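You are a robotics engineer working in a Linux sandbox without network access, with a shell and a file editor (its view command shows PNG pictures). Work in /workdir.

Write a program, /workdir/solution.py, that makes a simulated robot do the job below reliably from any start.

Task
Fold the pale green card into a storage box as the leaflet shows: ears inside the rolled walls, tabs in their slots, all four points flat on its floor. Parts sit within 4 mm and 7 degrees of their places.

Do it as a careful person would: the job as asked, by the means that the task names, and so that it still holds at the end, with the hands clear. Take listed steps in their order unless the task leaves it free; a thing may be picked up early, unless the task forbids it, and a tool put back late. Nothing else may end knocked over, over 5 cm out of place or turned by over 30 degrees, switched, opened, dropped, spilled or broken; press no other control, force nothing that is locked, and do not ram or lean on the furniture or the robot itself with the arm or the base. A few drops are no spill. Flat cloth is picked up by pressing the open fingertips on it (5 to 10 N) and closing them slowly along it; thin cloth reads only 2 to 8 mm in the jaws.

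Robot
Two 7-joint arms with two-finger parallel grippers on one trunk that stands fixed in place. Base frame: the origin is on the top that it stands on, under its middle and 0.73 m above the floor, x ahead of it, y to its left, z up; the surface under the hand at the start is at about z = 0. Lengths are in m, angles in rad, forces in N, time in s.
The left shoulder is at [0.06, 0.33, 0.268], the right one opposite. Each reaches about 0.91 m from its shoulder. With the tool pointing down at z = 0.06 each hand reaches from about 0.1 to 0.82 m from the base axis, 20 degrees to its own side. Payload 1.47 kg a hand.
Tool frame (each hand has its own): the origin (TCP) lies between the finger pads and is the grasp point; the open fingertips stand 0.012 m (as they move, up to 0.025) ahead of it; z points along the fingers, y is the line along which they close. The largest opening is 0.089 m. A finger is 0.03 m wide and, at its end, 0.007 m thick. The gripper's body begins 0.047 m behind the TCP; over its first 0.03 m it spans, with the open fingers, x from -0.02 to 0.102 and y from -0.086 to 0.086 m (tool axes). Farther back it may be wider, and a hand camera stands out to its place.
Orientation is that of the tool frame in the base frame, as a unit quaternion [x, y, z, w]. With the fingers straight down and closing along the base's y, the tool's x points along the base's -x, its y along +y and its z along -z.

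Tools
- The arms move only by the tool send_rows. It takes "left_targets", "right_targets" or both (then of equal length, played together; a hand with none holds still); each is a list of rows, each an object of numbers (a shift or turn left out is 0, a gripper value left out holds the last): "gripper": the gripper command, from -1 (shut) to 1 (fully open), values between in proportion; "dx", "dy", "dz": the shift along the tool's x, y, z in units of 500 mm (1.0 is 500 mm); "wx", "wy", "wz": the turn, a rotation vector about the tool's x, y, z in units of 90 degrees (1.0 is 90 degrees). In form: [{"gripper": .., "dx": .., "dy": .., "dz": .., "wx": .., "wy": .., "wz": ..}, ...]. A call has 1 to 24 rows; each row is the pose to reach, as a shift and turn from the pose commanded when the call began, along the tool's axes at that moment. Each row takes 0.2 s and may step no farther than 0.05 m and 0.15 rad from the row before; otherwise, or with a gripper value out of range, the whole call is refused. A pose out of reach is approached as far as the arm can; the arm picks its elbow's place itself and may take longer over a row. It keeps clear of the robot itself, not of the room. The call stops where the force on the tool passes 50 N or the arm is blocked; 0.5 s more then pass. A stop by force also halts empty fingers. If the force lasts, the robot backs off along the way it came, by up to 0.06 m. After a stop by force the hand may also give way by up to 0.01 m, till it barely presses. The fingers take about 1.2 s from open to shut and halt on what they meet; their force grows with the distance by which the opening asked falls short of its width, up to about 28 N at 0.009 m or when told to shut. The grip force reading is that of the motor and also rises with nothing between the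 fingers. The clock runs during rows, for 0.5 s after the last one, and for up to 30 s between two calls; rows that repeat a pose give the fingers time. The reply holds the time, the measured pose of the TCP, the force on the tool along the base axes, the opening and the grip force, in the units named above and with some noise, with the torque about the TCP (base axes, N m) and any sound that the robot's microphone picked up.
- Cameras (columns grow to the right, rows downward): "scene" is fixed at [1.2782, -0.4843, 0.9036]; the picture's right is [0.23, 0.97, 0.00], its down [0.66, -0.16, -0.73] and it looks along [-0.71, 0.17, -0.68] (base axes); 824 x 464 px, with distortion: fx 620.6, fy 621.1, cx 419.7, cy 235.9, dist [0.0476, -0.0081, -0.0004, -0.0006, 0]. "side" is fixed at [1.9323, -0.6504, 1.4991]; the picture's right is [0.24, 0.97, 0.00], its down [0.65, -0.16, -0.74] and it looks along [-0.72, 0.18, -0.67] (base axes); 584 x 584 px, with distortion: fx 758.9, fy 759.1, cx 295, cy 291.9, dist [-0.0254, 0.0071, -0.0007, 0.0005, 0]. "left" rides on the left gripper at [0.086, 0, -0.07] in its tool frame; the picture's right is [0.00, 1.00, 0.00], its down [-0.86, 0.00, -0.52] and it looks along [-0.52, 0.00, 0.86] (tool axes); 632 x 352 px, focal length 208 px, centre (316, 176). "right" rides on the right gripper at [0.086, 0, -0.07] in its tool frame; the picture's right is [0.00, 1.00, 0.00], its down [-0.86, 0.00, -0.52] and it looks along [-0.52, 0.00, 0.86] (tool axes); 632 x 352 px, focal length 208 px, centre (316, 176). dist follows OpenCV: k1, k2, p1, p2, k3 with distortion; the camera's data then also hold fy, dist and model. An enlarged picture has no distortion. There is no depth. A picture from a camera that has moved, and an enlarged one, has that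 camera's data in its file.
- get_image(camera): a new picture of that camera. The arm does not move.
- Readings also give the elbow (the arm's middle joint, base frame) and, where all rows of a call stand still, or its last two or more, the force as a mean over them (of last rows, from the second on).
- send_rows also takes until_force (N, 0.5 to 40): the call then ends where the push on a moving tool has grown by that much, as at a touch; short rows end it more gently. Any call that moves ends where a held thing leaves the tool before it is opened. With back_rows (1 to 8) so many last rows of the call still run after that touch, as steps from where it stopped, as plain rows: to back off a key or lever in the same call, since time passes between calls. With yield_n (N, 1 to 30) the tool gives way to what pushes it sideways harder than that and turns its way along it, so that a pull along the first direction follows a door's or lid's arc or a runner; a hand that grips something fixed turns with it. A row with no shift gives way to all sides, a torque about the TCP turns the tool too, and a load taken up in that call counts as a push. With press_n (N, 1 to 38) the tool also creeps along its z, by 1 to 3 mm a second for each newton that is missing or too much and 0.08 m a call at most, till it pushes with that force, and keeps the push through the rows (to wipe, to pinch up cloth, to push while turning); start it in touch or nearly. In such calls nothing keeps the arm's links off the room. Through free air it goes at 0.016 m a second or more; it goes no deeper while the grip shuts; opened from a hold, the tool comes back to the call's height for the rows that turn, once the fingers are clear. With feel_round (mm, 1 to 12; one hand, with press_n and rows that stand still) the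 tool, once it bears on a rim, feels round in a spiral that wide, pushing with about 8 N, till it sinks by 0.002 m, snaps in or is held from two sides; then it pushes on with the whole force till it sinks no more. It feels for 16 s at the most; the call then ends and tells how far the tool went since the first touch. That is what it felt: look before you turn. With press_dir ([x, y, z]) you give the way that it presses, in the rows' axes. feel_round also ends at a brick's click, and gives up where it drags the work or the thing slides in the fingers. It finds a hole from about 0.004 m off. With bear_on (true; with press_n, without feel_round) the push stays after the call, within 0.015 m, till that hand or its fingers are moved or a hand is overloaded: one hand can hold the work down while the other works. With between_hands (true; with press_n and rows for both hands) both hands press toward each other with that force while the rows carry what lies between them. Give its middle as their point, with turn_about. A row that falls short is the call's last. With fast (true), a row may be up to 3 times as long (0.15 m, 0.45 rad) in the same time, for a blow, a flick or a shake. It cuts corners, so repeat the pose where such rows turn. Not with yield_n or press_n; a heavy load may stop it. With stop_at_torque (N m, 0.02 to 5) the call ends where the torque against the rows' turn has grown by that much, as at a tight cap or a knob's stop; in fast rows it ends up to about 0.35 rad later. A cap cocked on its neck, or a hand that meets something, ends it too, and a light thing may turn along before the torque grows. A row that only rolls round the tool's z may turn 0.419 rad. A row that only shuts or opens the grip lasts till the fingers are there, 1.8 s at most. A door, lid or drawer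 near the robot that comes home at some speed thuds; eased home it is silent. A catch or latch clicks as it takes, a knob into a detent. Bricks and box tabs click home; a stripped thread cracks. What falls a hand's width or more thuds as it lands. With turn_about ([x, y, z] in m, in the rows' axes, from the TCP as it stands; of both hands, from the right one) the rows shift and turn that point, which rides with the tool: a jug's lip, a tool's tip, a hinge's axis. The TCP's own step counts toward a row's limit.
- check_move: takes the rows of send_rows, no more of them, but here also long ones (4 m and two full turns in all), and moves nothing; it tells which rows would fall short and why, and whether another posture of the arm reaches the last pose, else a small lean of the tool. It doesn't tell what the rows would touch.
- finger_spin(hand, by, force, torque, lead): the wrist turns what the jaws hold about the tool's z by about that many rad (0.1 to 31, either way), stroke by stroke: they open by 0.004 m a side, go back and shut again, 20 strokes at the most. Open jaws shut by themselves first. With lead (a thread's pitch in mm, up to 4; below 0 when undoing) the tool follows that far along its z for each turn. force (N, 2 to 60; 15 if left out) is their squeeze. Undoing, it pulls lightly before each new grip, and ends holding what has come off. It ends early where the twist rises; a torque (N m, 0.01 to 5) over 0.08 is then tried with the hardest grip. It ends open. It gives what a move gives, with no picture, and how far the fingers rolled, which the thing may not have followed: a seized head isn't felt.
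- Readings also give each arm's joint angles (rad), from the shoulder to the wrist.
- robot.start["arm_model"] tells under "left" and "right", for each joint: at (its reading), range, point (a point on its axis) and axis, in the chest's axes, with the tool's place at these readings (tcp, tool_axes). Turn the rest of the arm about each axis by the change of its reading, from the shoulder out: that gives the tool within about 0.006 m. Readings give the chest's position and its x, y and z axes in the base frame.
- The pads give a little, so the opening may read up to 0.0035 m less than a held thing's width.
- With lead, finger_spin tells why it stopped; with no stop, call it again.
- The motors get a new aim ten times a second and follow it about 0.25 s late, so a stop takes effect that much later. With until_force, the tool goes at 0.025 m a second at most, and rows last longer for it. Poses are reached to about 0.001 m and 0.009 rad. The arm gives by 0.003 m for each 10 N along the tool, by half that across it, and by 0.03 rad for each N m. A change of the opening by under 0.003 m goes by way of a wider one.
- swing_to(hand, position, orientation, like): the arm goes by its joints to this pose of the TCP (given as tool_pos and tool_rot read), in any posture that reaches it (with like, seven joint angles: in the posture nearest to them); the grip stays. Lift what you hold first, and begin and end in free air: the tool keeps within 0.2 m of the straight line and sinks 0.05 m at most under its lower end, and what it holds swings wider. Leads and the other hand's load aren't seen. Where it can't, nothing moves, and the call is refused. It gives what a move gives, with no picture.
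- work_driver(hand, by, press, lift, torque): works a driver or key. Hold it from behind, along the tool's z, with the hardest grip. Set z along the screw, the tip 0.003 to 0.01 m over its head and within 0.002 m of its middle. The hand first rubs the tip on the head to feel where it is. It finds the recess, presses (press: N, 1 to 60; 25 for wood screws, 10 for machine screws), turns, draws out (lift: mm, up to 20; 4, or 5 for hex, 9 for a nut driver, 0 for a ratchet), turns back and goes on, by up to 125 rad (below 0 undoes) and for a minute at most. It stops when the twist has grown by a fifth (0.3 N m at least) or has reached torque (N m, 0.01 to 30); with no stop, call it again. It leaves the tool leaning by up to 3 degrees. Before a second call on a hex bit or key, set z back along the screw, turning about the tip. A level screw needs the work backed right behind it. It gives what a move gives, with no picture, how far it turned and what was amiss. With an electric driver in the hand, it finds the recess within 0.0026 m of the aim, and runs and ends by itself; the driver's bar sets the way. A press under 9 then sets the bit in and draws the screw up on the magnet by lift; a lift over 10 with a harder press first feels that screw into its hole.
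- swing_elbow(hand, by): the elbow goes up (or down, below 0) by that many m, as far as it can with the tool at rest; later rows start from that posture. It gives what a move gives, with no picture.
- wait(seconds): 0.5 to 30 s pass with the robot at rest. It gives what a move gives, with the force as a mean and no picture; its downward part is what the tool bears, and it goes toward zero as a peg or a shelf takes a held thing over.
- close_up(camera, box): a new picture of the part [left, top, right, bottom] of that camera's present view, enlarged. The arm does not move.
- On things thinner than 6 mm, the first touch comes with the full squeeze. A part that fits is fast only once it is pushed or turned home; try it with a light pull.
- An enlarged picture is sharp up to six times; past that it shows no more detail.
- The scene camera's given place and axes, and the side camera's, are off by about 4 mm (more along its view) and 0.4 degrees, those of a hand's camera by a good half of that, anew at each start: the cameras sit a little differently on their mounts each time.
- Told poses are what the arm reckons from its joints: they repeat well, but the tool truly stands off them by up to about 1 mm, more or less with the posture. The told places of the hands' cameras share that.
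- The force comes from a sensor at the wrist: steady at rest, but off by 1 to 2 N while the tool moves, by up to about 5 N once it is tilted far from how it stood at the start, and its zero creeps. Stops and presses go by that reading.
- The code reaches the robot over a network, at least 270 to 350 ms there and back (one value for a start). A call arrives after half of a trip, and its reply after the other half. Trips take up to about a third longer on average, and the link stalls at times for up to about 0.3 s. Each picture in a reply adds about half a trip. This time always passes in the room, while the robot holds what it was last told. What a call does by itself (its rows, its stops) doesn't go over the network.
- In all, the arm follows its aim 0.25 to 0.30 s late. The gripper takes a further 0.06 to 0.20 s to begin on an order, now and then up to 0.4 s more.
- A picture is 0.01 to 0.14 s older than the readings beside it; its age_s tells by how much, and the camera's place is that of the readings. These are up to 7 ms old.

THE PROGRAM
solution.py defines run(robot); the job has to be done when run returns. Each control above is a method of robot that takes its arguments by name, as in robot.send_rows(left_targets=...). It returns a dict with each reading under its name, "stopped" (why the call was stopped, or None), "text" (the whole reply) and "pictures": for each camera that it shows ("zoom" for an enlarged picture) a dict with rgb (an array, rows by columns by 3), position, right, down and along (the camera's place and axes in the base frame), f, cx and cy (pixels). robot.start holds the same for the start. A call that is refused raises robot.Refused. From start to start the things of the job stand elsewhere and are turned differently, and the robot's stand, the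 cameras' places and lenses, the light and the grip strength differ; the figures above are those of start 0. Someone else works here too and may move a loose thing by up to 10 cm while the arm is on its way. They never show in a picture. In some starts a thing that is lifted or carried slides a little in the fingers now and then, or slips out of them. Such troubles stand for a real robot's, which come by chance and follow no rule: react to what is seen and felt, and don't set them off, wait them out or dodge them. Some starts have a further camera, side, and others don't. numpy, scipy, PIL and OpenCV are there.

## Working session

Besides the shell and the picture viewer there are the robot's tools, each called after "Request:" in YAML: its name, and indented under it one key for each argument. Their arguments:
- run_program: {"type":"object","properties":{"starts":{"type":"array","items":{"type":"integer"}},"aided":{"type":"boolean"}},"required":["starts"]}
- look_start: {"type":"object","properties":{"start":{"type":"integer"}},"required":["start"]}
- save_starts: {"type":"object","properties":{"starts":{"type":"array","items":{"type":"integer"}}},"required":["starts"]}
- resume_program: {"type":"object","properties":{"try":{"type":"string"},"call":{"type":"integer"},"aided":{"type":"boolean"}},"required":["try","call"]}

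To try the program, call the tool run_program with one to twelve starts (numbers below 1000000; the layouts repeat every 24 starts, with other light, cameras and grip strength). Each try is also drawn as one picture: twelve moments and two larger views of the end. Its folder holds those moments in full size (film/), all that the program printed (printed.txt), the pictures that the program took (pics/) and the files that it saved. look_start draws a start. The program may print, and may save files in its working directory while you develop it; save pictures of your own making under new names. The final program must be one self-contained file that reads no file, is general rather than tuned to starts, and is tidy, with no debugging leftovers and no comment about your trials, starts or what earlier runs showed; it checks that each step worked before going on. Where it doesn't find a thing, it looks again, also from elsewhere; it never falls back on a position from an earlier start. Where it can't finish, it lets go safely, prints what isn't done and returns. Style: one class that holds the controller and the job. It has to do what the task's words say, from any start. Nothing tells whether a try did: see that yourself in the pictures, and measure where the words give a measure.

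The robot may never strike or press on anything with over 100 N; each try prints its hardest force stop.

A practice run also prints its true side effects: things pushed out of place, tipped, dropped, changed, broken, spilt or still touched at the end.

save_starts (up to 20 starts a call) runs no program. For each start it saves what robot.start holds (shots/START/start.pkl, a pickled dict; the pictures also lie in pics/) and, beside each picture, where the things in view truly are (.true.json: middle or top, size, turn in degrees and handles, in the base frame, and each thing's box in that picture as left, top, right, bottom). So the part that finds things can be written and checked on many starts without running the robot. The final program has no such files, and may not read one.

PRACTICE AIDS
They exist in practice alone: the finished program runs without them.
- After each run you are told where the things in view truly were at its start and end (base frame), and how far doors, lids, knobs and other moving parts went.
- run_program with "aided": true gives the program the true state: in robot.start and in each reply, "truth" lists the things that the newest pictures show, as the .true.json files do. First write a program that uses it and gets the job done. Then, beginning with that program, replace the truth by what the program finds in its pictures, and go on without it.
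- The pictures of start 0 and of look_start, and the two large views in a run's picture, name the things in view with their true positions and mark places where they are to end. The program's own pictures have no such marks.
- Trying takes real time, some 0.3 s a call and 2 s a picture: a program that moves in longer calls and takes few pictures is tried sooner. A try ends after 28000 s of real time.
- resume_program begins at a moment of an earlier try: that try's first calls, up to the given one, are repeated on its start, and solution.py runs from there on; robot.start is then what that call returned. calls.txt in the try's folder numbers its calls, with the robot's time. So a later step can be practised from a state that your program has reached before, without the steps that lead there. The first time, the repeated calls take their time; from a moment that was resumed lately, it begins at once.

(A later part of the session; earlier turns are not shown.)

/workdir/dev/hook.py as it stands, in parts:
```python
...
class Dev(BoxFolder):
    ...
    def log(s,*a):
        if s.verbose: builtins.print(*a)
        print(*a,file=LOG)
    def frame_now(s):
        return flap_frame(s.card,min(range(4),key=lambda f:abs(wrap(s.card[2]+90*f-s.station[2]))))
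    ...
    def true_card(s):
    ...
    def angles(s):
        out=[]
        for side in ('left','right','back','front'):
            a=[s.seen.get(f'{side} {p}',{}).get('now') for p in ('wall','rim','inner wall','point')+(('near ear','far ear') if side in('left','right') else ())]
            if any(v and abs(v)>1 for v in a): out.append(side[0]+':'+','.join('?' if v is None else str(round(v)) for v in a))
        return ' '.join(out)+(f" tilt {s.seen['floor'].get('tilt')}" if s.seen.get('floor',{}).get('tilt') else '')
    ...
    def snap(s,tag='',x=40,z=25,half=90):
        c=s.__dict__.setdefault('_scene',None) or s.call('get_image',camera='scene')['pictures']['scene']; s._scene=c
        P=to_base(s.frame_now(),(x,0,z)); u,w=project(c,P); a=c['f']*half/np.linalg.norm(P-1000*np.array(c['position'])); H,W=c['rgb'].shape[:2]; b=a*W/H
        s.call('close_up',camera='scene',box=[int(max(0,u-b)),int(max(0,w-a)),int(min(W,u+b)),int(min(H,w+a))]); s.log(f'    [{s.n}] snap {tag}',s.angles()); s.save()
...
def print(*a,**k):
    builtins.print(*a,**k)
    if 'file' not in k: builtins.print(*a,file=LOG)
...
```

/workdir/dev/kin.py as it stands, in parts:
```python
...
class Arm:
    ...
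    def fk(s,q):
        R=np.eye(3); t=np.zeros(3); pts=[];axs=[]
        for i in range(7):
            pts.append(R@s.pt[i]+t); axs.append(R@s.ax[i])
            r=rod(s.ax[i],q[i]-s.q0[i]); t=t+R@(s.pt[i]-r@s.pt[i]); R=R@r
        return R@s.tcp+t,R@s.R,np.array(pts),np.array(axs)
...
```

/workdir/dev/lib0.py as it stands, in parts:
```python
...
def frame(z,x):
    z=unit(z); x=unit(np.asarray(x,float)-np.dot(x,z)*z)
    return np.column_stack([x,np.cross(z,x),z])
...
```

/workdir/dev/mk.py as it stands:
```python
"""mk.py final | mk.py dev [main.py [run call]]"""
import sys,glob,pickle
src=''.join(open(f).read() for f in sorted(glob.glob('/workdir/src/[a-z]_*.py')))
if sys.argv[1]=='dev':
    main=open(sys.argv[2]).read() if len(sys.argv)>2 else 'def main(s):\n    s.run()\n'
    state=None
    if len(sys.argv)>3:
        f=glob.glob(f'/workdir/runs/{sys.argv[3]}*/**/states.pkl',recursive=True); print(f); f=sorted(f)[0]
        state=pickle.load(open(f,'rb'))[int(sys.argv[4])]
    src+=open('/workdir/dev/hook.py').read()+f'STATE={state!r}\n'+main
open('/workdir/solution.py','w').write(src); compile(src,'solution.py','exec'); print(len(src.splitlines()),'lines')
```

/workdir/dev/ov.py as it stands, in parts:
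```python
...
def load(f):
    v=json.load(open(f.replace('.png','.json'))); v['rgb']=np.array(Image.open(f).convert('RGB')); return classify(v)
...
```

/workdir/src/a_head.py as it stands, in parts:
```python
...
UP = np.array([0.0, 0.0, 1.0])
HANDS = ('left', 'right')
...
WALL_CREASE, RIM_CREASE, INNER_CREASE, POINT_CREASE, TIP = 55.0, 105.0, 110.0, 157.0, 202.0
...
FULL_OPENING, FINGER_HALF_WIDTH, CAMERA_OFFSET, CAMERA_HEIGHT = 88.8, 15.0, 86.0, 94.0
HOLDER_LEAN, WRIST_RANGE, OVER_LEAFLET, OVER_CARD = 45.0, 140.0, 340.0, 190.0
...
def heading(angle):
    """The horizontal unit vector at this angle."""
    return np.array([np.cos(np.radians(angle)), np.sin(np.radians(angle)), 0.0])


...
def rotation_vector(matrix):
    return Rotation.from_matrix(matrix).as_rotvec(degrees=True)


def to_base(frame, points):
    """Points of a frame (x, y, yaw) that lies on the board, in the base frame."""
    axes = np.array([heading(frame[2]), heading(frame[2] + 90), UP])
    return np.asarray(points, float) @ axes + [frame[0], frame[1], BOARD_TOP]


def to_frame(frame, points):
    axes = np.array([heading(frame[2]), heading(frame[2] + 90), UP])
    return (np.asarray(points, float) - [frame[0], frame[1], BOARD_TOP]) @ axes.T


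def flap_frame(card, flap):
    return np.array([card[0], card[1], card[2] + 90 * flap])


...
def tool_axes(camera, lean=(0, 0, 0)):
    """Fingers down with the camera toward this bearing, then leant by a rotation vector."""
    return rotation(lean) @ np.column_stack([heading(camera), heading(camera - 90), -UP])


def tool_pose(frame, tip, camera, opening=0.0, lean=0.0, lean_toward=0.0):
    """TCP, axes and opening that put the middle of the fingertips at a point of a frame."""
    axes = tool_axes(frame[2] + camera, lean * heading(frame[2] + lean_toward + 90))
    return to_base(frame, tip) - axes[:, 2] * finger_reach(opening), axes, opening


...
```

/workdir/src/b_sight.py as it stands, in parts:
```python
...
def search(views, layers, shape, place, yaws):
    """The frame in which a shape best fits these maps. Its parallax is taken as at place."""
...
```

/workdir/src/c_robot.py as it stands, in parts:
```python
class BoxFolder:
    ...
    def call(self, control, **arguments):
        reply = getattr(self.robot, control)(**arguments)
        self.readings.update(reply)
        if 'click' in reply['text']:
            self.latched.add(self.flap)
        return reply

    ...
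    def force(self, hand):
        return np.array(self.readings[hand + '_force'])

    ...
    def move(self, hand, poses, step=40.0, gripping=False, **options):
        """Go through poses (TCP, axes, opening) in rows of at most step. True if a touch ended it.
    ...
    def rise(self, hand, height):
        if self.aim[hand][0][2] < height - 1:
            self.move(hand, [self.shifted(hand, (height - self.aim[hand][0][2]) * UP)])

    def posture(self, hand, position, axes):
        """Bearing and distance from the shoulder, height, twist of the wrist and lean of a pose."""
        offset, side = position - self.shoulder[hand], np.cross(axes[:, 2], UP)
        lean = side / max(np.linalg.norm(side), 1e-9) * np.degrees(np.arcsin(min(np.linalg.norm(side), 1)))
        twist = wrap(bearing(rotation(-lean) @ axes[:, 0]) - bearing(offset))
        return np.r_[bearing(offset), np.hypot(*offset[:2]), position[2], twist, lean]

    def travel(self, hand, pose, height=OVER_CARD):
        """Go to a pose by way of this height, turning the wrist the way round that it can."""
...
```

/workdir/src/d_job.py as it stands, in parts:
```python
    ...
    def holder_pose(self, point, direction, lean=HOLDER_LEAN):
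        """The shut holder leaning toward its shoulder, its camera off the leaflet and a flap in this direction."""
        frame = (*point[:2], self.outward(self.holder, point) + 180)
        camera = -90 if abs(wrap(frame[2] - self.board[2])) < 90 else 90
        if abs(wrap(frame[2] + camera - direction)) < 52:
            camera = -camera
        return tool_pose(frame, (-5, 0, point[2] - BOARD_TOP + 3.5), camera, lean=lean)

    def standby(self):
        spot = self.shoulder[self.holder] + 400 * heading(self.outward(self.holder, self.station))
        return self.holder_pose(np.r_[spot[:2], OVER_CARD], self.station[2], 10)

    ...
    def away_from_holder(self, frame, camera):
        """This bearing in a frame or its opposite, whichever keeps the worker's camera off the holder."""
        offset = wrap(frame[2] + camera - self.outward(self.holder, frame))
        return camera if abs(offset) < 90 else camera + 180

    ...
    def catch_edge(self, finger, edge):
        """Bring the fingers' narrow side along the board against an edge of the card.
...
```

```bash
cd /workdir && grep -h 'calibrate q' runs/055_start*/log.txt | sed 's/  */ /g' | cut -c1-170; for s in 37 33 10 46; do echo $s; grep -h ' look q' runs/055_start$s/log.txt | sed 's/  */ /g; s/look q//; s/\] [lrbf]:.*/]/' | sed -E 's/ t[0-9]+\]/]/; s/\[[0-9. ]+\] card//' | tr '\n' ';' | cut -c1-900; echo; done
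```

```text
[17 t41] calibrate q[0.98, 0.51, 0.97, 1.0, 0.97] [0. 0. 0. 0.] mount [ 2.6 -3. -2.1 0.1 0.1 0. ] card [ -3.5 -85.8 -134.7] err [-1.3 -0.6 0.1] 
[16 t41] calibrate q[0.98, 0.59, 0.98, 0.98, 0.98] [0. 0. 0. 0.] mount [-0.9 0.9 -4.8 0.2 -0. 0. ] card [ 2.8 -84.6 -135.4] err [0.5 0.1 0.1] 
[17 t41] calibrate q[1.0, 0.61, 0.99, 1.01, 1.0] [0. 0. 0. 0.] mount [ 1.3 0. -1.8 0.1 0.1 0. ] card [ -2.5 -79. -134.7] err [-1.2 0.5 0. ] 
[16 t40] calibrate q[0.99, 0.61, 0.99, 1.0, 0.98] [0. 0. 0. 0.] mount [-0.6 1.3 -2.8 0. -0.1 0.1] card [ -4.5 -84.2 -134.8] err [-0.1 -0.4 -0.1] 
[16 t40] calibrate q[0.99, 0.6, 0.99, 1.0, 0.99] [0. 0. 0. 0.] mount [ 1.4 0.3 -0.8 -0. -0. -0. ] card [ -1.3 -83.7 -135.7] err [ 0.2 -0.4 0.1] 
[16 t40] calibrate q[1.0, 0.61, 0.99, 1.0, 0.99] [0. 0. 0. 0.] mount [-1.3 0.7 -3. 0.1 -0.1 0. ] card [ 4.3 -79.2 -135.8] err [-1.3 0.8 -0.1] 
[17 t44] calibrate q[0.98, 0.51, 0.98, 0.99, 0.97] [0. 0. 0. 0.] mount [ 0.6 0.3 -6.5 0.1 0.1 -0. ] card [ -1.5 -82.2 -135.3] err [ 0.1 -1.5 -0.3] 
[17 t42] calibrate q[0.98, 0.6, 1.0, 0.99, 0.96] [0. 0. 0. 0.] mount [ 1.4 0.2 -1.6 0.2 -0. -0. ] card [ -5.3 -84.7 -135.2] err [-0.6 0.4 -0.2] 
[17 t41] calibrate q[0.98, 0.52, 0.97, 1.01, 0.96] [0. 0. 0. 0.] mount [-0.3 1.9 -2.2 -0.3 -0.1 0.1] card [ 4.5 -85.3 -134.8] err [ 0.9 -0.7 0. ] 
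[16 t40] calibrate q[0.97, 0.52, 0.95, 1.0, 0.96] [0. 0. 0. 0.] mount [-1.1 -2.9 2.2 0. -0. -0.1] card [ -1. -83.2 -135.3] err [ 0.8 -1. 0.1] 
[17 t41] calibrate q[0.99, 0.6, 0.98, 0.99, 0.98] [0. 0. 0. 0.] mount [ 0.8 1.4 -5.4 0.2 0.1 0. ] card [ 27.8 -123.1 -136.2] err [-1.1 0.2 0.4] 
[17 t41] calibrate q[0.98, 0.54, 0.98, 1.0, 0.97] [0. 0. 0. 0.] mount [ 3.2 0.7 2.1 -0.2 0.3 -0. ] card [ 0.8 -89.6 -134.7] err [-2.1 -0.4 0. ] 
37
[25] [0.93]  [ 4.7 -85.3 -134.9] err [ 0.7 -0.8 -0. ] ;[95] [0.9]  [ 6. -84.6 -135.4] err [ 0.7 -1.1 0. ];[123] [0.94, 0.94]  [ 5.3 -84.3 -135.6] err [ 0.9 -1. -0. ];[126] [0.95]  [ 5.3 -84.6 -135.6] err [ 0.8 -0.8 -0. ];[134] [0.89]  [ 5.2 -84.3 -135.6] err [ 1.1 -1. -0. ];[162] [0.94, 0.94]  [ 5.8 -84.2 -135.7] err [ 0.8 -0.8 0. ];[165] [0.95]  [ 5.7 -84.3 -135.6] err [ 0.8 -0.6 0. ];[173] [0.89]  [ 5.8 -84.2 -135.6] err [ 1. -0.9 0. ];[201] [0.93, 0.93]  [ 6.3 -83.9 -135.7] err [ 0.9 -1. 0.1];[204] [0.94]  [ 6.2 -84.1 -135.7] err [ 0.9 -0.8 0.1];[212] [0.9]  [ 6.3 -83.9 -135.7] err [ 1. -0.8 0. ];[240] [0.95, 0.95]  [ 7. -83.4 -135.7] err [ 1. -1. -0.];

33
[25] [0.95]  [ -1.5 -82. -135.3] err [ 0.5 -1.4 -0.4] ;[90] [0.94]  [ -0.9 -80.9 -136. ] err [ 0.4 -1.6 -0.4];[117] [0.97]  [ -1.2 -80.8 -136.1] err [ 0.3 -2.1 -0.3];[130] [0.97]  [ 20.7 -143.9 23. ] err [ 0.1 -1. -0.3];[140] [0.95]  [ 34.2 -97.6 44.4] err [ 0.2 -1.1 -0.4];[148] [0.88]  [ 34.3 -97.9 44.4] err [-0. -1.1 -0.3];[216] [0.8]  [ 36.7 -97.4 44.1] err [-0.3 -1.5 -0.3];[242] [0.95, 0.95]  [ 35.9 -97.1 44.1] err [ 0.3 -1.3 -0.3];[245] [0.94]  [ 35.7 -97. 44. ] err [ 0.5 -1.3 -0.4];[253] [0.85]  [ 36. -97.5 44.1] err [ 0. -1.4 -0.4];[281] [0.95]  [ 36.1 -97.8 44. ] err [-0.3 -1.3 -0.3];[292] [0.99]  [ 35.7 -96.2 134.8] err [ 0.2 -1.3 -0.4];[297] [0.99]  [ 35.6 -96.2 134.8] err [ 0.1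 -1.2 -0.3];

10
[25] [0.91]  [ -3.3 -85.9 -134.6] err [-1.4 -0.6 0. ] ;[97] [0.88]  [ -2.3 -84.4 -135.2] err [-1.2 -1. 0.1];[125] [0.96]  [ -2.7 -84.4 -135.3] err [-1.2 -0.7 0.1];[138] [0.97]  [ 21.1 -146.2 23.1] err [-1.2 -0.4 -0. ];[148] [0.94]  [ 34.7 -98.3 44.8] err [-1.5 -0.5 -0. ];[156] [0.86]  [ 34.4 -98.7 44.8] err [-1.3 -0. 0. ];[221] [0.84]  [ 35.8 -96.6 44.2] err [-1.1 -0.7 0.1];[249] [0.95]  [ 35.8 -96.9 44.2] err [-1.4 -0.9 -0.1];[260] [0.99]  [ 34.4 -97.7 134.6] err [-1. -0.9 0. ];[268] [0.95]  [ 34.3 -97.8 134.7] err [-1. -0.5 0. ];[304] [0.94]  [ 34.3 -95.6 134.7] err [-1.3 -1. -0. ];[330] [1.0]  [ 34.5 -95.2 134.8] err [-1.3 -1.6 -0. ];[342] [1.0]  [ 36.7 -97.9 -44.6] err [-1. -0.1 0.1];[350] [0.91]  [ 36.1 -98. -44.6] err [-0.7 0.4 0.2];[375] [1.01]  [ 36.1 -98.5 -45. ] err [-0.8 0.7 0. ];[383] [0.9]  [ 35.5 -98.6 -44.9] err [-0.6 1. 0.6];[408] [0.95]  [ 38.3 -94.8 -46.7] err [-0.7 0.3

46
[25] [0.95]  [ 27.8 -122.9 -136.2] err [-1.1 -0.1 0.4] ;[74] [0.98]  [ 114.8 -97.2 -134.5] err [-1.1 0.1 0.2];[82] [0.95]  [ 114.8 -97. -134.5] err [-1.2 0. 0.3];[119] [0.92]  [ 115.3 -96.3 -134.6] err [-0.9 0.1 0.3];[149] [0.96]  [ 115.3 -96.6 -134.6] err [-1. 0.1 0.2];[162] [0.96]  [115.3 -98.7 45.7] err [-0.9 0.1 0.2];[170] [0.88]  [115.1 -98.9 45.6] err [-0.7 0.1 0.2];[240] [0.81]  [115.9 -98.2 44.7] err [-0.8 0.6 0.3];[269] [0.97]  [115.3 -98.3 44.6] err [-0.6 -0.2 0.1];[280] [0.99]  [114.8 -98.1 135.2] err [-1.3 -0.1 0.2];[288] [0.93]  [114.7 -98. 135.2] err [-1.2 -0. 0.4];[326] [0.92]  [114.6 -96.6 135. ] err [-1.1 -0.2 0.3];[353] [0.99]  [114.7 -96.6 135.1] err [-1.2 -0. 0.1];[366] [1.0]  [115.6 -99.3 -44.4] err [-0.6 -0.4 -0. ];[374] [0.92]  [115.5 -99.3 -44.4] err [-0.6 -0.6 0.2];[399] [0.95]  [116.4 -98. -45. ] err [ 0.4 -0.7 0.4];[407] [0.87]  [115.9 -98.6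 -45. ] err [ 0.6 -0
```

```bash
cd /workdir && cat > dev/curl.py <<'E'
import sys,re,glob
run='%03d'%int(sys.argv[1])
num=lambda s:[float(x) for x in re.findall(r'-?\d+\.?\d*',s)]
for d in sorted(glob.glob(f'/workdir/runs/{run}_start*'),key=lambda d:int(d.split('start')[1])):
    L=open(d+'/log.txt').read().split('\n'); out=[]
    for i,l in enumerate(L):
        if '> pinch_point' in l:
            j=next((k for k in range(i,len(L)) if ' edge [' in L[k] or '!!' in L[k]),None)
            if j is None or '!!' in L[j]: continue
            e=num(L[j].split('edge')[1])[0]; m=re.search(r'err \[([^\]]*)\] F \[([^\]]*)\]',L[j+1])
            out.append(f"f{l[-2]} e{e:.1f} F{num(m.group(2))[0]:.1f},{num(m.group(2))[2]:.1f} dx{num(m.group(1))[0]:.1f}")
    print(d.split('start')[1],' | '.join(out))
E
python dev/curl.py 55; python dev/curl.py 54
```

```text
10 f0 e202.6 F0.8,0.2 dx0.8 | f2 e204.2 F1.1,0.6 dx-0.4 | f1 e201.4 F2.5,1.4 dx1.9 | f3 e202.2 F4.7,2.0 dx3.3 | f3 e201.9 F3.5,1.6 dx2.3 | f3 e202.0 F0.3,0.3 dx0.7
27 f0 e201.3 F1.8,0.0 dx1.1 | f2 e202.2 F1.5,0.5 dx0.1 | f1 e201.9 F3.1,0.8 dx0.8 | f3 e200.1 F4.2,0.6 dx2.1
29 f0 e202.6 F1.1,0.6 dx-0.6 | f2 e202.1 F0.9,0.6 dx0.6 | f1 e202.8 F3.0,1.3 dx1.6 | f3 e201.4 F3.5,1.5 dx1.7
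30 f0 e202.6 F1.0,0.0 dx0.3 | f2 e204.2 F2.3,0.6 dx-0.2 | f1 e202.8 F3.3,0.9 dx1.5 | f3 e202.1 F3.4,1.1 dx1.6
31 f0 e201.8 F1.7,0.2 dx-0.1 | f2 e202.1 F2.2,0.5 dx0.7 | f1 e202.3 F3.4,1.0 dx1.7 | f3 e201.9 F4.2,1.1 dx1.4
32 f0 e203.4 F1.5,1.1 dx0.1 | f2 e201.6 F1.8,0.7 dx0.8 | f1 e202.9 F3.4,1.2 dx1.9 | f3 e201.3 F3.6,1.1 dx1.8
33 f0 e204.3 F1.9,0.8 dx0.2 | f2 e202.7 F1.5,0.5 dx0.9
35 f0 e202.7 F0.9,0.7 dx0.7 | f2 e202.9 F1.7,0.6 dx-0.3 | f1 e202.2 F2.6,1.0 dx0.9 | f3 e202.6 F3.1,1.4 dx0.5
37 f0 e204.2 F1.4,0.4 dx0.0
43 f0 e202.7 F1.1,0.5 dx-0.1 | f2 e203.6 F1.0,0.3 dx0.2 | f1 e203.4 F3.1,1.0 dx0.9 | f3 e202.9 F3.5,0.7 dx1.3
46 f0 e203.7 F1.9,0.9 dx0.2 | f2 e203.6 F2.1,1.1 dx0.4 | f1 e203.6 F4.0,1.8 dx1.8 | f3 e202.7 F4.9,2.1 dx2.5 | f3 e202.0 F0.5,0.5 dx0.1
47 f0 e203.4 F1.3,0.6 dx-0.5 | f2 e202.6 F1.4,1.5 dx-0.2 | f1 e203.1 F2.3,1.9 dx0.6 | f3 e201.0 F1.9,1.8 dx1.1
0 f0 e202.7 F1.7,0.9 dx-0.0 | f2 e203.4 F1.7,0.3 dx-0.0 | f1 e202.6 F3.4,0.5 dx1.0 | f3 e202.6 F3.2,0.3 dx0.8Traceback (most recent call last):
  File "/workdir/dev/curl.py", line 11, in <module>
    out.append(f"f{l[-2]} e{e:.1f} F{num(m.group(2))[0]:.1f},{num(m.group(2))[2]:.1f} dx{num(m.group(1))[0]:.1f}")
                                         ^^^^^^^
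AttributeError: 'NoneType' object has no attribute 'group'
```

```bash
cd /workdir && cat > dev/m3.py <<'E'
def main(s):
    flap=3; frame = flap_frame(s.card, flap); board=0.0
    def finger(x, z):
        return tool_pose(frame, (x + FINGER_HALF_WIDTH, 3.5, board + z), s.away_from_holder(frame, 0))
    tip, board = s.catch_edge(finger, TIP)
    A=np.array([heading(frame[2]),heading(frame[2]+90),UP])
    c0=None
    for inward,z in ((1.7, 2), (2, 5), (2.7, 10), (4, 16), (6, 22), (8.5, 28), (11.5, 34), (13, 36),(17,37),(21,37),(25,36),(6,30)):
        s.move(s.worker,[finger(tip-inward,z)]*2,8); s.snap('',140,20,90)
        T=s.true_card()
        builtins.print(inward,z,A@s.force(s.worker),s.angles().split()[-1],None if T is None else to_frame(frame,(T[0],T[1],9))[:2])
E
python dev/mk.py dev dev/m3.py 055_start46 374
```

```text
['/workdir/runs/055_start46/states.pkl']
987 lines
```

Request:
resume_program:
  try: "055_start46"
  call: 374
  aided: true

```text
start 46: the program ran to its end; ended at 804 s after 34 calls; force stops 0; side effects: storage back rim is still touched; picture: runs/056_start46/film.png
truly, at the start (base frame, m): pale green storage box middle [0.555, -0.271, 0.01], turned -3.0 degrees; storage box leaflet middle [0.372, -0.496, 0.142], turned 135.0 degrees; storage box board middle [0.49, -0.379, 0.005], turned 135.0 degrees; pale green storage box left far ear middle [0.473, -0.34, 0.01], turned to -0.0 degrees (shut 90.0, open 0.0); pale green storage box front point middle [0.548, -0.445, 0.01], turned to -0.0 degrees (shut -90.0, open 0.0); pale green storage box front inner wall middle [0.549, -0.405, 0.01], turned to -0.0 degrees (shut 90.0, open 0.0); pale green storage box front rim middle [0.55, -0.379, 0.01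], turned to -0.0 degrees (shut 90.0, open 0.0); pale green storage box back point middle [0.563, -0.098, 0.01], turned to -0.0 degrees (shut -90.0, open 0.0); pale green storage box front wall middle [0.552, -0.351, 0.01], turned to -0.0 degrees (shut 90.0, open 0.0); pale green storage box left point middle [0.381, -0.264, 0.01], turned to -0.0 degrees (shut -90.0, open 0.0); pale green storage box left inner wall middle [0.422, -0.265, 0.01], turned to 0.0 degrees (shut 90.0, open 0.0); pale green storage box left rim middle [0.448, -0.266, 0.01], turned to -0.0 degrees (shut 90.0, open 0.0); pale green storage box left wall middle [0.475, -0.268, 0.01], turned to -0.0 degrees (shut 90.0, open 0.0); pale green storage box back inner wall middle [0.561, -0.137, 0.01], turned to -0.0 degrees (shut 90.0, open 0.0); pale green storage box back rim middle [0.56, -0.164, 0.01], turned to -0.0 degrees (shut 90.0, open 0.0); pale green storage box left near ear middle [0.479, -0.196, 0.01], turned to -0.0 degrees (shut 90.0, open 0.0)
truly, at the end (base frame, m): pale green storage box middle [0.476, -0.224, 0.01], turned 89.0 degrees; pale green storage box back rim middle [0.424, -0.223, 0.06], turned to 92.2 degrees (shut 90.0, open 0.0); pale green storage box right far ear middle [0.424, -0.187, 0.035], turned to 89.6 degrees (shut 90.0, open 0.0); pale green storage box back wall middle [0.421, -0.223, 0.035], turned to 90.2 degrees (shut 90.0, open 0.0); pale green storage box back inner wall middle [0.426, -0.223, 0.036], turned to 86.9 degrees (shut 90.0, open 0.0); pale green storage box front point middle [0.647, -0.228, 0.023], turned to 30.5 degrees (shut -90.0, open 0.0); pale green storage box right rim middle [0.477, -0.171, 0.06], turned to 92.6 degrees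 (shut 90.0, open 0.0); pale green storage box right inner wall middle [0.477, -0.174, 0.036], turned to 86.5 degrees (shut 90.0, open 0.0); pale green storage box right wall middle [0.477, -0.169, 0.035], turned to 88.8 degrees (shut 90.0, open 0.0); pale green storage box back point middle [0.443, -0.224, 0.012], turned to -89.1 degrees (shut -90.0, open 0.0); pale green storage box left near ear middle [0.422, -0.259, 0.034], turned to 89.6 degrees (shut 90.0, open 0.0); pale green storage box right point middle [0.477, -0.191, 0.012], turned to -87.6 degrees (shut -90.0, open 0.0); pale green storage box front inner wall middle [0.61, -0.227, 0.013], turned to 1.3 degrees (shut 90.0, open 0.0); pale green storage box left rim middle [0.475, -0.277, 0.06], turned to 91.8 degrees (shut 90.0, open 0.0); pale green storage box left inner wall middle [0.475, -0.274, 0.036], turned to 87.4 degrees (shut 90.0, open 0.0); pale green storage box left point middle [0.475, -0.257, 0.012], turned to -88.6 degrees (shut -90.0, open 0.0)
truly, parts that move: pale green storage box left far ear turns from 90 (shut) to 0 (open) degrees: -0 at the start, -0.1 to 144.6 on the way, 82.2 at the end; pale green storage box front point turns from -90 (shut) to 0 (open) degrees: -0 at the start, -0 to 62.1 on the way, 30.5 at the end; pale green storage box front inner wall turns from 90 (shut) to 0 (open) degrees: -0 at the start, -0.1 to 8.8 on the way, 1.3 at the end; pale green storage box front rim turns from 90 (shut) to 0 (open) degrees: -0 at the start, -0.1 to 0.1 on the way, 0.1 at the end; pale green storage box back point turns from -90 (shut) to 0 (open) degrees: -0 at the start, -123.5 to 89.9 on the way, -89.1 at the end; pale green storage box front wall turns from 90 (shut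) to 0 (open) degrees: -0 at the start, -0 to 0.3 on the way, 0.1 at the end; pale green storage box left point turns from -90 (shut) to 0 (open) degrees: -0 at the start, -124.8 to 90.3 on the way, -88.6 at the end; pale green storage box left inner wall turns from 90 (shut) to 0 (open) degrees: 0 at the start, 0 to 102.2 on the way, 87.4 at the end
1.7 2 [3.6 0.1 0.5] b:89,92,87,-88 [0.8 0.5]
2 5 [3.8 0.2 0.6] f:?,?,1,1 [0.8 0.5]
2.7 10 [4.6 0.1 0.7] f:?,?,2,2 [0.2 0.6]
4 16 [5.2 0.1 1.1] f:?,?,4,5 [-0.2  0.5]
6 22 [4.4 0.1 1.1] f:?,?,6,7 [-0.2  0.5]
8.5 28 [5.  0.  1.6] f:?,?,7,10 [-0.2  0.5]
11.5 34 [5.1 0.2 2.2] f:?,?,8,14 [-0.2  0.5]
13 36 [5.6 0.1 2.4] f:?,?,9,16 [-0.2  0.5]
17 37 [ 2.7 -0.2  1.5] f:?,?,2,45 [-0.2  0.5]
21 37 [2.  0.1 1.2] f:?,0,0,57 [-0.2  0.5]
25 36 [1.8 0.4 1.4] f:?,0,1,62 [-0.2  0.5]
6 30 [0.4 0.3 0.5] f:?,?,1,30 [-0.2  0.5]
END 408 l:?,92,87,-89,90,? r:89,93,86,-88,?,90 b:90,92,87,-89 f:?,?,1,30 [88. 88. 88.  0.]
```

```bash
cd /workdir && cat dev/kin.py | head -50; cat dev/q.py; cat dev/clear.py
```

```text
import pickle,numpy as np
from scipy.spatial.transform import Rotation as Rot
np.set_printoptions(precision=3, suppress=True, linewidth=160)
ST=pickle.load(open('/workdir/shots/2/start.pkl','rb'))
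def rod(a,t):
    K=np.array([[0,-a[2],a[1]],[a[2],0,-a[0]],[-a[1],a[0],0]]); return np.eye(3)+np.sin(t)*K+(1-np.cos(t))*K@K
class Arm:
    def __init__(s,h,st=ST):
        m=st['arm_model'][h]; o=np.array(st['chest position'])
        s.q0=np.array(m['at']); s.lim=np.array(m['range']); s.pt=np.array(m['point'])+o
        s.ax=np.array(m['axis']); s.ax/=np.linalg.norm(s.ax,axis=1)[:,None]; s.tcp=np.array(m['tcp'])+o; s.R=np.array(m['tool_axes']).T
    def fk(s,q):
        R=np.eye(3); t=np.zeros(3); pts=[];axs=[]
        for i in range(7):
            pts.append(R@s.pt[i]+t); axs.append(R@s.ax[i])
            r=rod(s.ax[i],q[i]-s.q0[i]); t=t+R@(s.pt[i]-r@s.pt[i]); R=R@r
        return R@s.tcp+t,R@s.R,np.array(pts),np.array(axs)
    def ik(s,p,R,q=None,it=80,up=0.0):
        q=(s.q0 if q is None else q).copy()
        for _ in range(it):
            P,Q,pts,axs=s.fk(q)
            e=np.r_[p-P,0.3*Rot.from_matrix(R@Q.T).as_rotvec()]
            J=np.vstack([np.cross(axs,P-pts).T,0.3*axs.T])
            Ji=J.T@np.linalg.inv(J@J.T+2e-4*np.eye(6)); dq=Ji@e
            if up:
                g=np.r_[np.cross(axs[:3],pts[3]-pts[:3])[:,2],0,0,0,0]; dq+=up*(np.eye(7)-np.linalg.pinv(J)@J)@g
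            dq*=min(1,0.3/np.abs(dq).max())
            q=np.clip(q+dq,s.lim[:,0]+0.03,s.lim[:,1]-0.03)
            if np.abs(dq).max()<1e-4: break
        return q,np.linalg.norm(e)
if __name__=='__main__':
    for h in('left','right'):
        a=Arm(h); P,R,pts,axs=a.fk(np.zeros(7)); print(h,P,'\n',R,'\n',pts,'\n',axs)
    a=Arm('right'); print(a.fk(np.array([-2.042, -0.634, 2.032, 2.253, 0.857, 0.778, 2.531]))[:3])
import sys,glob,pickle,numpy as np
np.set_printoptions(precision=2,suppress=True,linewidth=200)
S=pickle.load(open(glob.glob(f'/workdir/runs/{int(sys.argv[1]):03d}_*/states.pkl')[0],'rb'))
lo,hi=(int(sys.argv[2]),int(sys.argv[3])) if len(sys.argv)>2 else (0,9999)
for n in sorted(S):
    if lo<=n<=hi:
        s=pickle.loads(S[n]); r=s['readings']
        print(n,*[f"{h[0]} {np.array(r[h+'_joint angles'])} e{np.array(r[h+'_elbow'])}" for h in ('left','right')])
import sys,glob,pickle,json,numpy as np
np.set_printoptions(precision=2,suppress=True,linewidth=200)
def leaflet(k):
    for f in glob.glob(f'/workdir/shots/{k%24}/pics/*scene*.true.json'):
        T=json.load(open(f)); T=T['things'] if isinstance(T,dict) else T
        for t in T:
            if 'leaflet' in t['name']: return t
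def ridge(t):
    c=np.array(t['centre']); yaw=np.radians(t.get('yaw',t.get('turn',0)))
    return np.array([c[0],c[1],0.2745])+np.linspace(-.21,.21,85)[:,None]*[np.cos(yaw),np.sin(yaw),0]
def seg(P,a,b):
    d=b-a; s=np.clip((P-a)@d/(d@d),0,1); return np.linalg.norm(P-a-s[:,None]*d,axis=1).min()
def upper(hand,q,R):
    sh=np.array([0.06,0.33 if hand=='left' else -0.33,0.268])
    d=np.array([np.cos(q[0])*np.sin(q[1]),np.sin(q[0])*np.sin(q[1]),np.cos(q[1])])
    return seg(R,sh,sh+0.293*d)
if __name__=='__main__':
    for run in sys.argv[1:]:
        k=int(run.split('start')[1]); R=ridge(leaflet(k)); S=pickle.load(open(f'/workdir/runs/{run}/states.pkl','rb'))
        for hand in ('left','right'):
            L=sorted((round(1000*upper(hand,pickle.loads(S[n])['readings'][hand+'_joint angles'],R)),n) for n in S)
            print(run,hand,L[:12])
```

```bash
cd /workdir && cat > dev/arms.py <<'E'
"""arms.py rundir lo hi : closest links of the two arms"""
import sys,pickle,numpy as np
sys.path.insert(0,'/workdir/dev')
from kin import Arm
np.set_printoptions(precision=2,suppress=True,linewidth=200)
A={h:Arm(h) for h in('left','right')}
def links(h,q):
    P,R,pts,axs=A[h].fk(np.array(q)); fl=P-R[:,2]*0.17
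    return {'upper':(pts[1],pts[3]),'fore':(pts[3],pts[5]),'wrist':(pts[5],fl),'grip':(fl,P-R[:,2]*0.06),'cam':(P+R@[0.086,0,-0.07],P+R@[0.05,0,-0.15])}
def dist(a,b):
    t=np.linspace(0,1,25)[:,None]; p=a[0]+t*(a[1]-a[0]); q=b[0]+t*(b[1]-b[0]); return np.linalg.norm(p[:,None]-q[None],axis=2).min()
def near(r):
    L,R=links('left',r['left_joint angles']),links('right',r['right_joint angles'])
    return sorted((round(1000*dist(L[a],R[b])),'L'+a,'R'+b) for a in L for b in R)
if __name__=='__main__':
    S=pickle.load(open(f'/workdir/runs/{sys.argv[1]}/states.pkl','rb'))
    for n in sorted(S):
        if int(sys.argv[2])<=n<=int(sys.argv[3]):
            r=pickle.loads(S[n])['readings']
            print(n,near(r)[:2],'L',np.array(r['left_tool_pos']),'e',np.array(r['left_elbow']),'R',np.array(r['right_tool_pos']),'e',np.array(r['right_elbow']),np.array(r['right_joint angles'])[[2,4,5]])
E
python dev/arms.py 055_start33 290 298; echo; python dev/arms.py 055_start47 295 300; echo; python dev/arms.py 055_start43 117 122;  python dev/arms.py 055_start43 369 373
```

```text
290 [(259, 'Lupper', 'Rcam'), (294, 'Lfore', 'Rcam')] L [0.38 0.46 0.22] e [0.03 0.23 0.55] R [0.21 0.04 0.22] e [-0.04 -0.34  0.55] [0.7  0.38 0.9 ]
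291 [(259, 'Lupper', 'Rcam'), (294, 'Lfore', 'Rcam')] L [0.38 0.46 0.22] e [0.03 0.23 0.55] R [0.21 0.04 0.22] e [-0.04 -0.34  0.55] [0.7  0.38 0.9 ]
292 [(259, 'Lupper', 'Rcam'), (294, 'Lfore', 'Rcam')] L [0.38 0.46 0.22] e [0.03 0.23 0.55] R [0.21 0.04 0.22] e [-0.04 -0.34  0.55] [0.7  0.38 0.9 ]
294 [(161, 'Lupper', 'Rcam'), (243, 'Lupper', 'Rgrip')] L [0.38 0.46 0.22] e [0.03 0.23 0.55] R [0.28 0.23 0.17] e [ 0.16 -0.24  0.53] [ 0.71 -0.53  0.34]
295 [(162, 'Lupper', 'Rcam'), (244, 'Lupper', 'Rgrip')] L [0.38 0.46 0.22] e [0.03 0.23 0.55] R [0.28 0.23 0.17] e [ 0.16 -0.24  0.53] [ 0.71 -0.53  0.34]
296 [(162, 'Lupper', 'Rcam'), (244, 'Lupper', 'Rgrip')] L [0.38 0.46 0.22] e [0.03 0.23 0.55] R [0.28 0.23 0.17] e [ 0.16 -0.24  0.53] [ 0.71 -0.53  0.34]
297 [(162, 'Lupper', 'Rcam'), (244, 'Lupper', 'Rgrip')] L [0.38 0.46 0.22] e [0.03 0.23 0.55] R [0.28 0.23 0.17] e [ 0.16 -0.24  0.53] [ 0.71 -0.53  0.34]

295 [(198, 'Lupper', 'Rcam'), (209, 'Lgrip', 'Rgrip')] L [0.37 0.5  0.19] e [0.02 0.29 0.56] R [0.32 0.39 0.08] e [ 0.16 -0.09  0.41] [-0.02 -0.46 -0.12]
296 [(185, 'Lupper', 'Rcam'), (192, 'Lgrip', 'Rgrip')] L [0.37 0.5  0.19] e [0.02 0.29 0.56] R [0.32 0.39 0.11] e [ 0.16 -0.1   0.43] [ 0.06 -0.47 -0.03]
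297 [(156, 'Lupper', 'Rcam'), (236, 'Lupper', 'Rgrip')] L [0.37 0.5  0.19] e [0.02 0.29 0.56] R [0.27 0.24 0.16] e [ 0.14 -0.22  0.53] [ 0.36 -0.36  0.21]
298 [(155, 'Lupper', 'Rcam'), (235, 'Lupper', 'Rgrip')] L [0.36 0.44 0.22] e [-0.02  0.26  0.55] R [0.27 0.24 0.16] e [ 0.14 -0.21  0.53] [ 0.36 -0.36  0.21]
299 [(155, 'Lupper', 'Rcam'), (235, 'Lupper', 'Rgrip')] L [0.36 0.45 0.22] e [-0.02  0.26  0.55] R [0.27 0.24 0.16] e [ 0.14 -0.21  0.53] [ 0.36 -0.36  0.21]
300 [(155, 'Lupper', 'Rcam'), (235, 'Lupper', 'Rgrip')] L [0.36 0.45 0.22] e [-0.02  0.26  0.55] R [0.27 0.24 0.16] e [ 0.14 -0.21  0.53] [ 0.36 -0.36  0.21]

117 [(212, 'Lgrip', 'Rgrip'), (221, 'Lupper', 'Rcam')] L [0.37 0.51 0.19] e [0.03 0.29 0.56] R [0.34 0.4  0.06] e [ 0.17 -0.08  0.39] [ 0.03 -0.47 -0.06]
118 [(185, 'Lgrip', 'Rgrip'), (200, 'Lgrip', 'Rcam')] L [0.37 0.51 0.19] e [0.03 0.29 0.56] R [0.34 0.4  0.11] e [ 0.18 -0.1   0.41] [ 0.09 -0.47  0.02]
119 [(157, 'Lupper', 'Rcam'), (237, 'Lupper', 'Rgrip')] L [0.37 0.51 0.19] e [0.03 0.29 0.56] R [0.27 0.24 0.16] e [ 0.14 -0.22  0.53] [ 0.37 -0.37  0.26]
120 [(157, 'Lupper', 'Rcam'), (237, 'Lupper', 'Rgrip')] L [0.37 0.45 0.22] e [-0.01  0.27  0.55] R [0.27 0.24 0.16] e [ 0.14 -0.22  0.53] [ 0.37 -0.37  0.26]
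121 [(157, 'Lupper', 'Rcam'), (237, 'Lupper', 'Rgrip')] L [0.37 0.45 0.22] e [-0.01  0.27  0.55] R [0.27 0.24 0.16] e [ 0.14 -0.21  0.53] [ 0.37 -0.37  0.26]
122 [(157, 'Lupper', 'Rcam'), (237, 'Lupper', 'Rgrip')] L [0.37 0.45 0.22] e [-0.01  0.27  0.55] R [0.27 0.24 0.16] e [ 0.14 -0.21  0.53] [ 0.37 -0.37  0.26]
369 [(166, 'Lupper', 'Rcam'), (201, 'Lgrip', 'Rgrip')] L [0.33 0.49 0.19] e [-0.02  0.3   0.55] R [0.28 0.39 0.08] e [ 0.15 -0.09  0.42] [-0.02 -0.73 -0.12]
370 [(151, 'Lupper', 'Rcam'), (184, 'Lgrip', 'Rgrip')] L [0.33 0.49 0.19] e [-0.02  0.3   0.55] R [0.28 0.39 0.11] e [ 0.16 -0.11  0.44] [ 0.1  -0.73 -0.02]
371 [(138, 'Lupper', 'Rcam'), (215, 'Lupper', 'Rgrip')] L [0.33 0.49 0.19] e [-0.02  0.3   0.55] R [0.25 0.26 0.15] e [ 0.15 -0.21  0.52] [ 0.48 -0.57  0.2 ]
372 [(137, 'Lupper', 'Rcam'), (214, 'Lupper', 'Rgrip')] L [0.34 0.44 0.22] e [-0.06  0.28  0.54] R [0.25 0.26 0.15] e [ 0.15 -0.21  0.52] [ 0.48 -0.57  0.2 ]
373 [(137, 'Lupper', 'Rcam'), (214, 'Lupper', 'Rgrip')] L [0.34 0.44 0.22] e [-0.06  0.28  0.54] R [0.25 0.26 0.15] e [ 0.15 -0.21  0.52] [ 0.48 -0.57  0.2 ]
```

```bash
cd /workdir && cat > /tmp/g.py <<'E'
import pickle,numpy as np
C=[]
for run,n,m in (('055_start33',292,245),('055_start43',370,370),('055_start43',118,118)):
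    S=pickle.load(open(f'/workdir/runs/{run}/states.pkl','rb')); a=pickle.loads(S[n]); r=a['readings']
    st=pickle.loads(S[max(k for k in S if k<=255)])
    C.append(dict(L=[r['left_tool_pos'],r['left_tool_rot'],r['left_joint angles']],card=a['card'].tolist(),board=a['board'].tolist(),station=a['station'].tolist()))
S=pickle.load(open('/workdir/runs/055_start33/states.pkl','rb')); r=pickle.loads(S[292])['readings']
R0=[r['right_tool_pos'],r['right_tool_rot'],r['right_joint angles']]
open('/workdir/dev/m3.py','w').write(f'C={C!r}\nR0={R0!r}\n'+'''
def main(s):
    s.worker,s.holder='left','right'
    for h in HANDS: s.rise(h,OVER_LEAFLET)
    s.board=np.array(C[0]['board']); s.station=np.array(C[0]['station']); s.card=np.array(C[0]['card'])
    s.travel('right',s.standby(),OVER_LEAFLET)
    for c in C:
        s.call('swing_to',hand='left',position=c['L'][0],orientation=c['L'][1],like=c['L'][2])
        builtins.print('left elbow',s.readings['left_elbow'])
        s.board=np.array(c['board']); s.station=np.array(c['station']); s.card=np.array(c['card'])
        fr=s.frame_now(); side=int(np.sign(to_frame(fr,s.shoulder['right'])[1]))
        for name,spot in (('side',(-30,52.5*side,100)),('back',(-52,22*side,100))):
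          goal=s.posture('right',*s.holder_pose(to_base(fr,spot),fr[2])[:2]); start=s.posture('right',*s.aim['right'])
          out=[]
          for tw,off in ((1,0),(.67,0),(.33,0),(0,0),(1,15),(1,30),(1,45)):
            rows=[]; p0,a0=s.aim['right']
            for t in np.linspace(0,1,21)[1:]:
                d,dist,z,twist,*lean=start+t*(goal-start); d-=np.degrees(off/dist)
                p=s.shoulder['right']*[1,1,0]+dist*heading(d)+z*UP; ax=tool_axes(d+twist*tw,lean)
                v=[*(p-p0)@a0/500,*rotation_vector(a0.T@ax)/90]; rows.append(dict(zip(('dx','dy','dz','wx','wy','wz'),map(float,v))))
            t=s.robot.check_move(right_targets=rows)['text']
            out.append(f"{tw},{off}:"+(','.join(re.findall(r'row (\\d+)',t)[:3])+('O' if 'other arm' in t else '?') if 'short' in t and re.search(r'row \\d',t) else 'ok'))
          builtins.print(name,' '.join(out))
    builtins.print(t[:300])
''')
E
python /tmp/g.py; python dev/mk.py dev dev/m3.py
```

```text
1002 lines
```

Request:
run_program:
  starts: [33]
  aided: true

```text
start 33: the program ran to its end; ended at 30 s after 49 calls; force stops 0; side effects: none; picture: runs/057_start33/film.png
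truly, at the start (base frame, m): pale green storage box middle [0.417, 0.476, 0.01], turned -87.0 degrees; pale green storage box back wall middle [0.497, 0.48, 0.01], turned to -0.0 degrees (shut 90.0, open 0.0); pale green storage box right wall middle [0.421, 0.396, 0.01], turned to -0.0 degrees (shut 90.0, open 0.0); storage box board middle [0.478, 0.42, 0.005], turned -132.0 degrees; pale green storage box right far ear middle [0.493, 0.4, 0.01], turned to -0.0 degrees (shut 90.0, open 0.0); pale green storage box back rim middle [0.525, 0.481, 0.01], turned to -0.0 degrees (shut 90.0, open 0.0); storage box leaflet middle [0.602, 0.309, 0.142], turned -132.0 degrees; pale green storage box right rim middle [0.423, 0.368, 0.01], turned to -0.0 degrees (shut 90.0, open 0.0); pale green storage box left wall middle [0.413, 0.556, 0.01], turned to -0.0 degrees (shut 90.0, open 0.0); pale green storage box left near ear middle [0.485, 0.558, 0.01], turned to -0.0 degrees (shut 90.0, open 0.0); pale green storage box back inner wall middle [0.551, 0.482, 0.01], turned to -0.0 degrees (shut 90.0, open 0.0); pale green storage box front wall middle [0.337, 0.471, 0.01], turned to -0.0 degrees (shut 90.0, open 0.0); pale green storage box right near ear middle [0.349, 0.393, 0.01], turned to -0.0 degrees (shut 90.0, open 0.0); pale green storage box right inner wall middle [0.424, 0.342, 0.01], turned to -0.0 degrees (shut 90.0, open 0.0); pale green storage box left rim middle [0.412, 0.583, 0.01], turned to -0.0 degrees (shut 90.0, open 0.0); pale green storage box front rim middle [0.31, 0.47, 0.01], turned to -0.0 degrees (shut 90.0, open 0.0)
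truly, at the end (base frame, m): pale green storage box middle [0.417, 0.476, 0.01], turned -87.0 degrees; pale green storage box left far ear middle [0.341, 0.551, 0.01], turned to -0.0 degrees (shut 90.0, open 0.0); pale green storage box front wall middle [0.337, 0.471, 0.01], turned to -0.0 degrees (shut 90.0, open 0.0); pale green storage box left wall middle [0.413, 0.556, 0.01], turned to -0.0 degrees (shut 90.0, open 0.0); pale green storage box front rim middle [0.31, 0.47, 0.01], turned to -0.0 degrees (shut 90.0, open 0.0); pale green storage box left rim middle [0.412, 0.583, 0.01], turned to -0.0 degrees (shut 90.0, open 0.0); pale green storage box front inner wall middle [0.283, 0.469, 0.01], turned to -0.0 degrees (shut 90.0, open 0.0); pale green storage box left inner wall middle [0.41, 0.609, 0.01], turned to -0.0 degrees (shut 90.0, open 0.0); pale green storage box right near ear middle [0.349, 0.393, 0.01], turned to -0.0 degrees (shut 90.0, open 0.0); pale green storage box left near ear middle [0.485, 0.558, 0.01], turned to -0.0 degrees (shut 90.0, open 0.0); pale green storage box right wall middle [0.421, 0.396, 0.01], turned to -0.0 degrees (shut 90.0, open 0.0); pale green storage box front point middle [0.244, 0.467, 0.01], turned to -0.0 degrees (shut -90.0, open 0.0); pale green storage box back wall middle [0.497, 0.48, 0.01], turned to -0.0 degrees (shut 90.0, open 0.0); pale green storage box left point middle [0.408, 0.649, 0.01], turned to -0.0 degrees (shut -90.0, open 0.0); storage box board middle [0.478, 0.42, 0.005], turned -132.0 degrees; pale green storage box right rim middle [0.423, 0.368, 0.01], turned to -0.0 degrees (shut 90.0, open 0.0)
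truly, parts that move: pale green storage box back wall turns from 90 (shut) to 0 (open) degrees: -0 at the start, -0 to -0 on the way, -0 at the end; pale green storage box right wall turns from 90 (shut) to 0 (open) degrees: -0 at the start, -0 to -0 on the way, -0 at the end; pale green storage box right far ear turns from 90 (shut) to 0 (open) degrees: -0 at the start, -0 to -0 on the way, -0 at the end; pale green storage box back rim turns from 90 (shut) to 0 (open) degrees: -0 at the start, -0 to -0 on the way, -0 at the end; pale green storage box right rim turns from 90 (shut) to 0 (open) degrees: -0 at the start, -0 to -0 on the way, -0 at the end; pale green storage box left wall turns from 90 (shut) to 0 (open) degrees: -0 at the start, -0 to -0 on the way, -0 at the end; pale green storage box left near ear turns from 90 (shut) to 0 (open) degrees: -0 at the start, -0 to -0 on the way, -0 at the end; pale green storage box back inner wall turns from 90 (shut) to 0 (open) degrees: -0 at the start, -0 to -0 on the way, -0 at the end
left elbow [0.029, 0.232, 0.548]
side 1,0:11,11O 0.67,0:ok 0.33,0:ok 0,0:ok 1,15:ok 1,30:ok 1,45:ok
back 1,0:ok 0.67,0:ok 0.33,0:ok 0,0:ok 1,15:ok 1,30:ok 1,45:ok
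left elbow [-0.022, 0.298, 0.5522]
side 1,0:ok 0.67,0:ok 0.33,0:ok 0,0:ok 1,15:ok 1,30:ok 1,45:ok
back 1,0:ok 0.67,0:ok 0.33,0:ok 0,0:ok 1,15:ok 1,30:ok 1,45:ok
left elbow [0.0259, 0.2958, 0.5621]
side 1,0:11,11O 0.67,0:ok 0.33,0:ok 0,0:ok 1,15:ok 1,30:ok 1,45:ok
back 1,0:ok 0.67,0:ok 0.33,0:ok 0,0:ok 1,15:ok 1,30:ok 1,45:ok
every row is in reach
END 7  [0. 0. 0. 0.]
```

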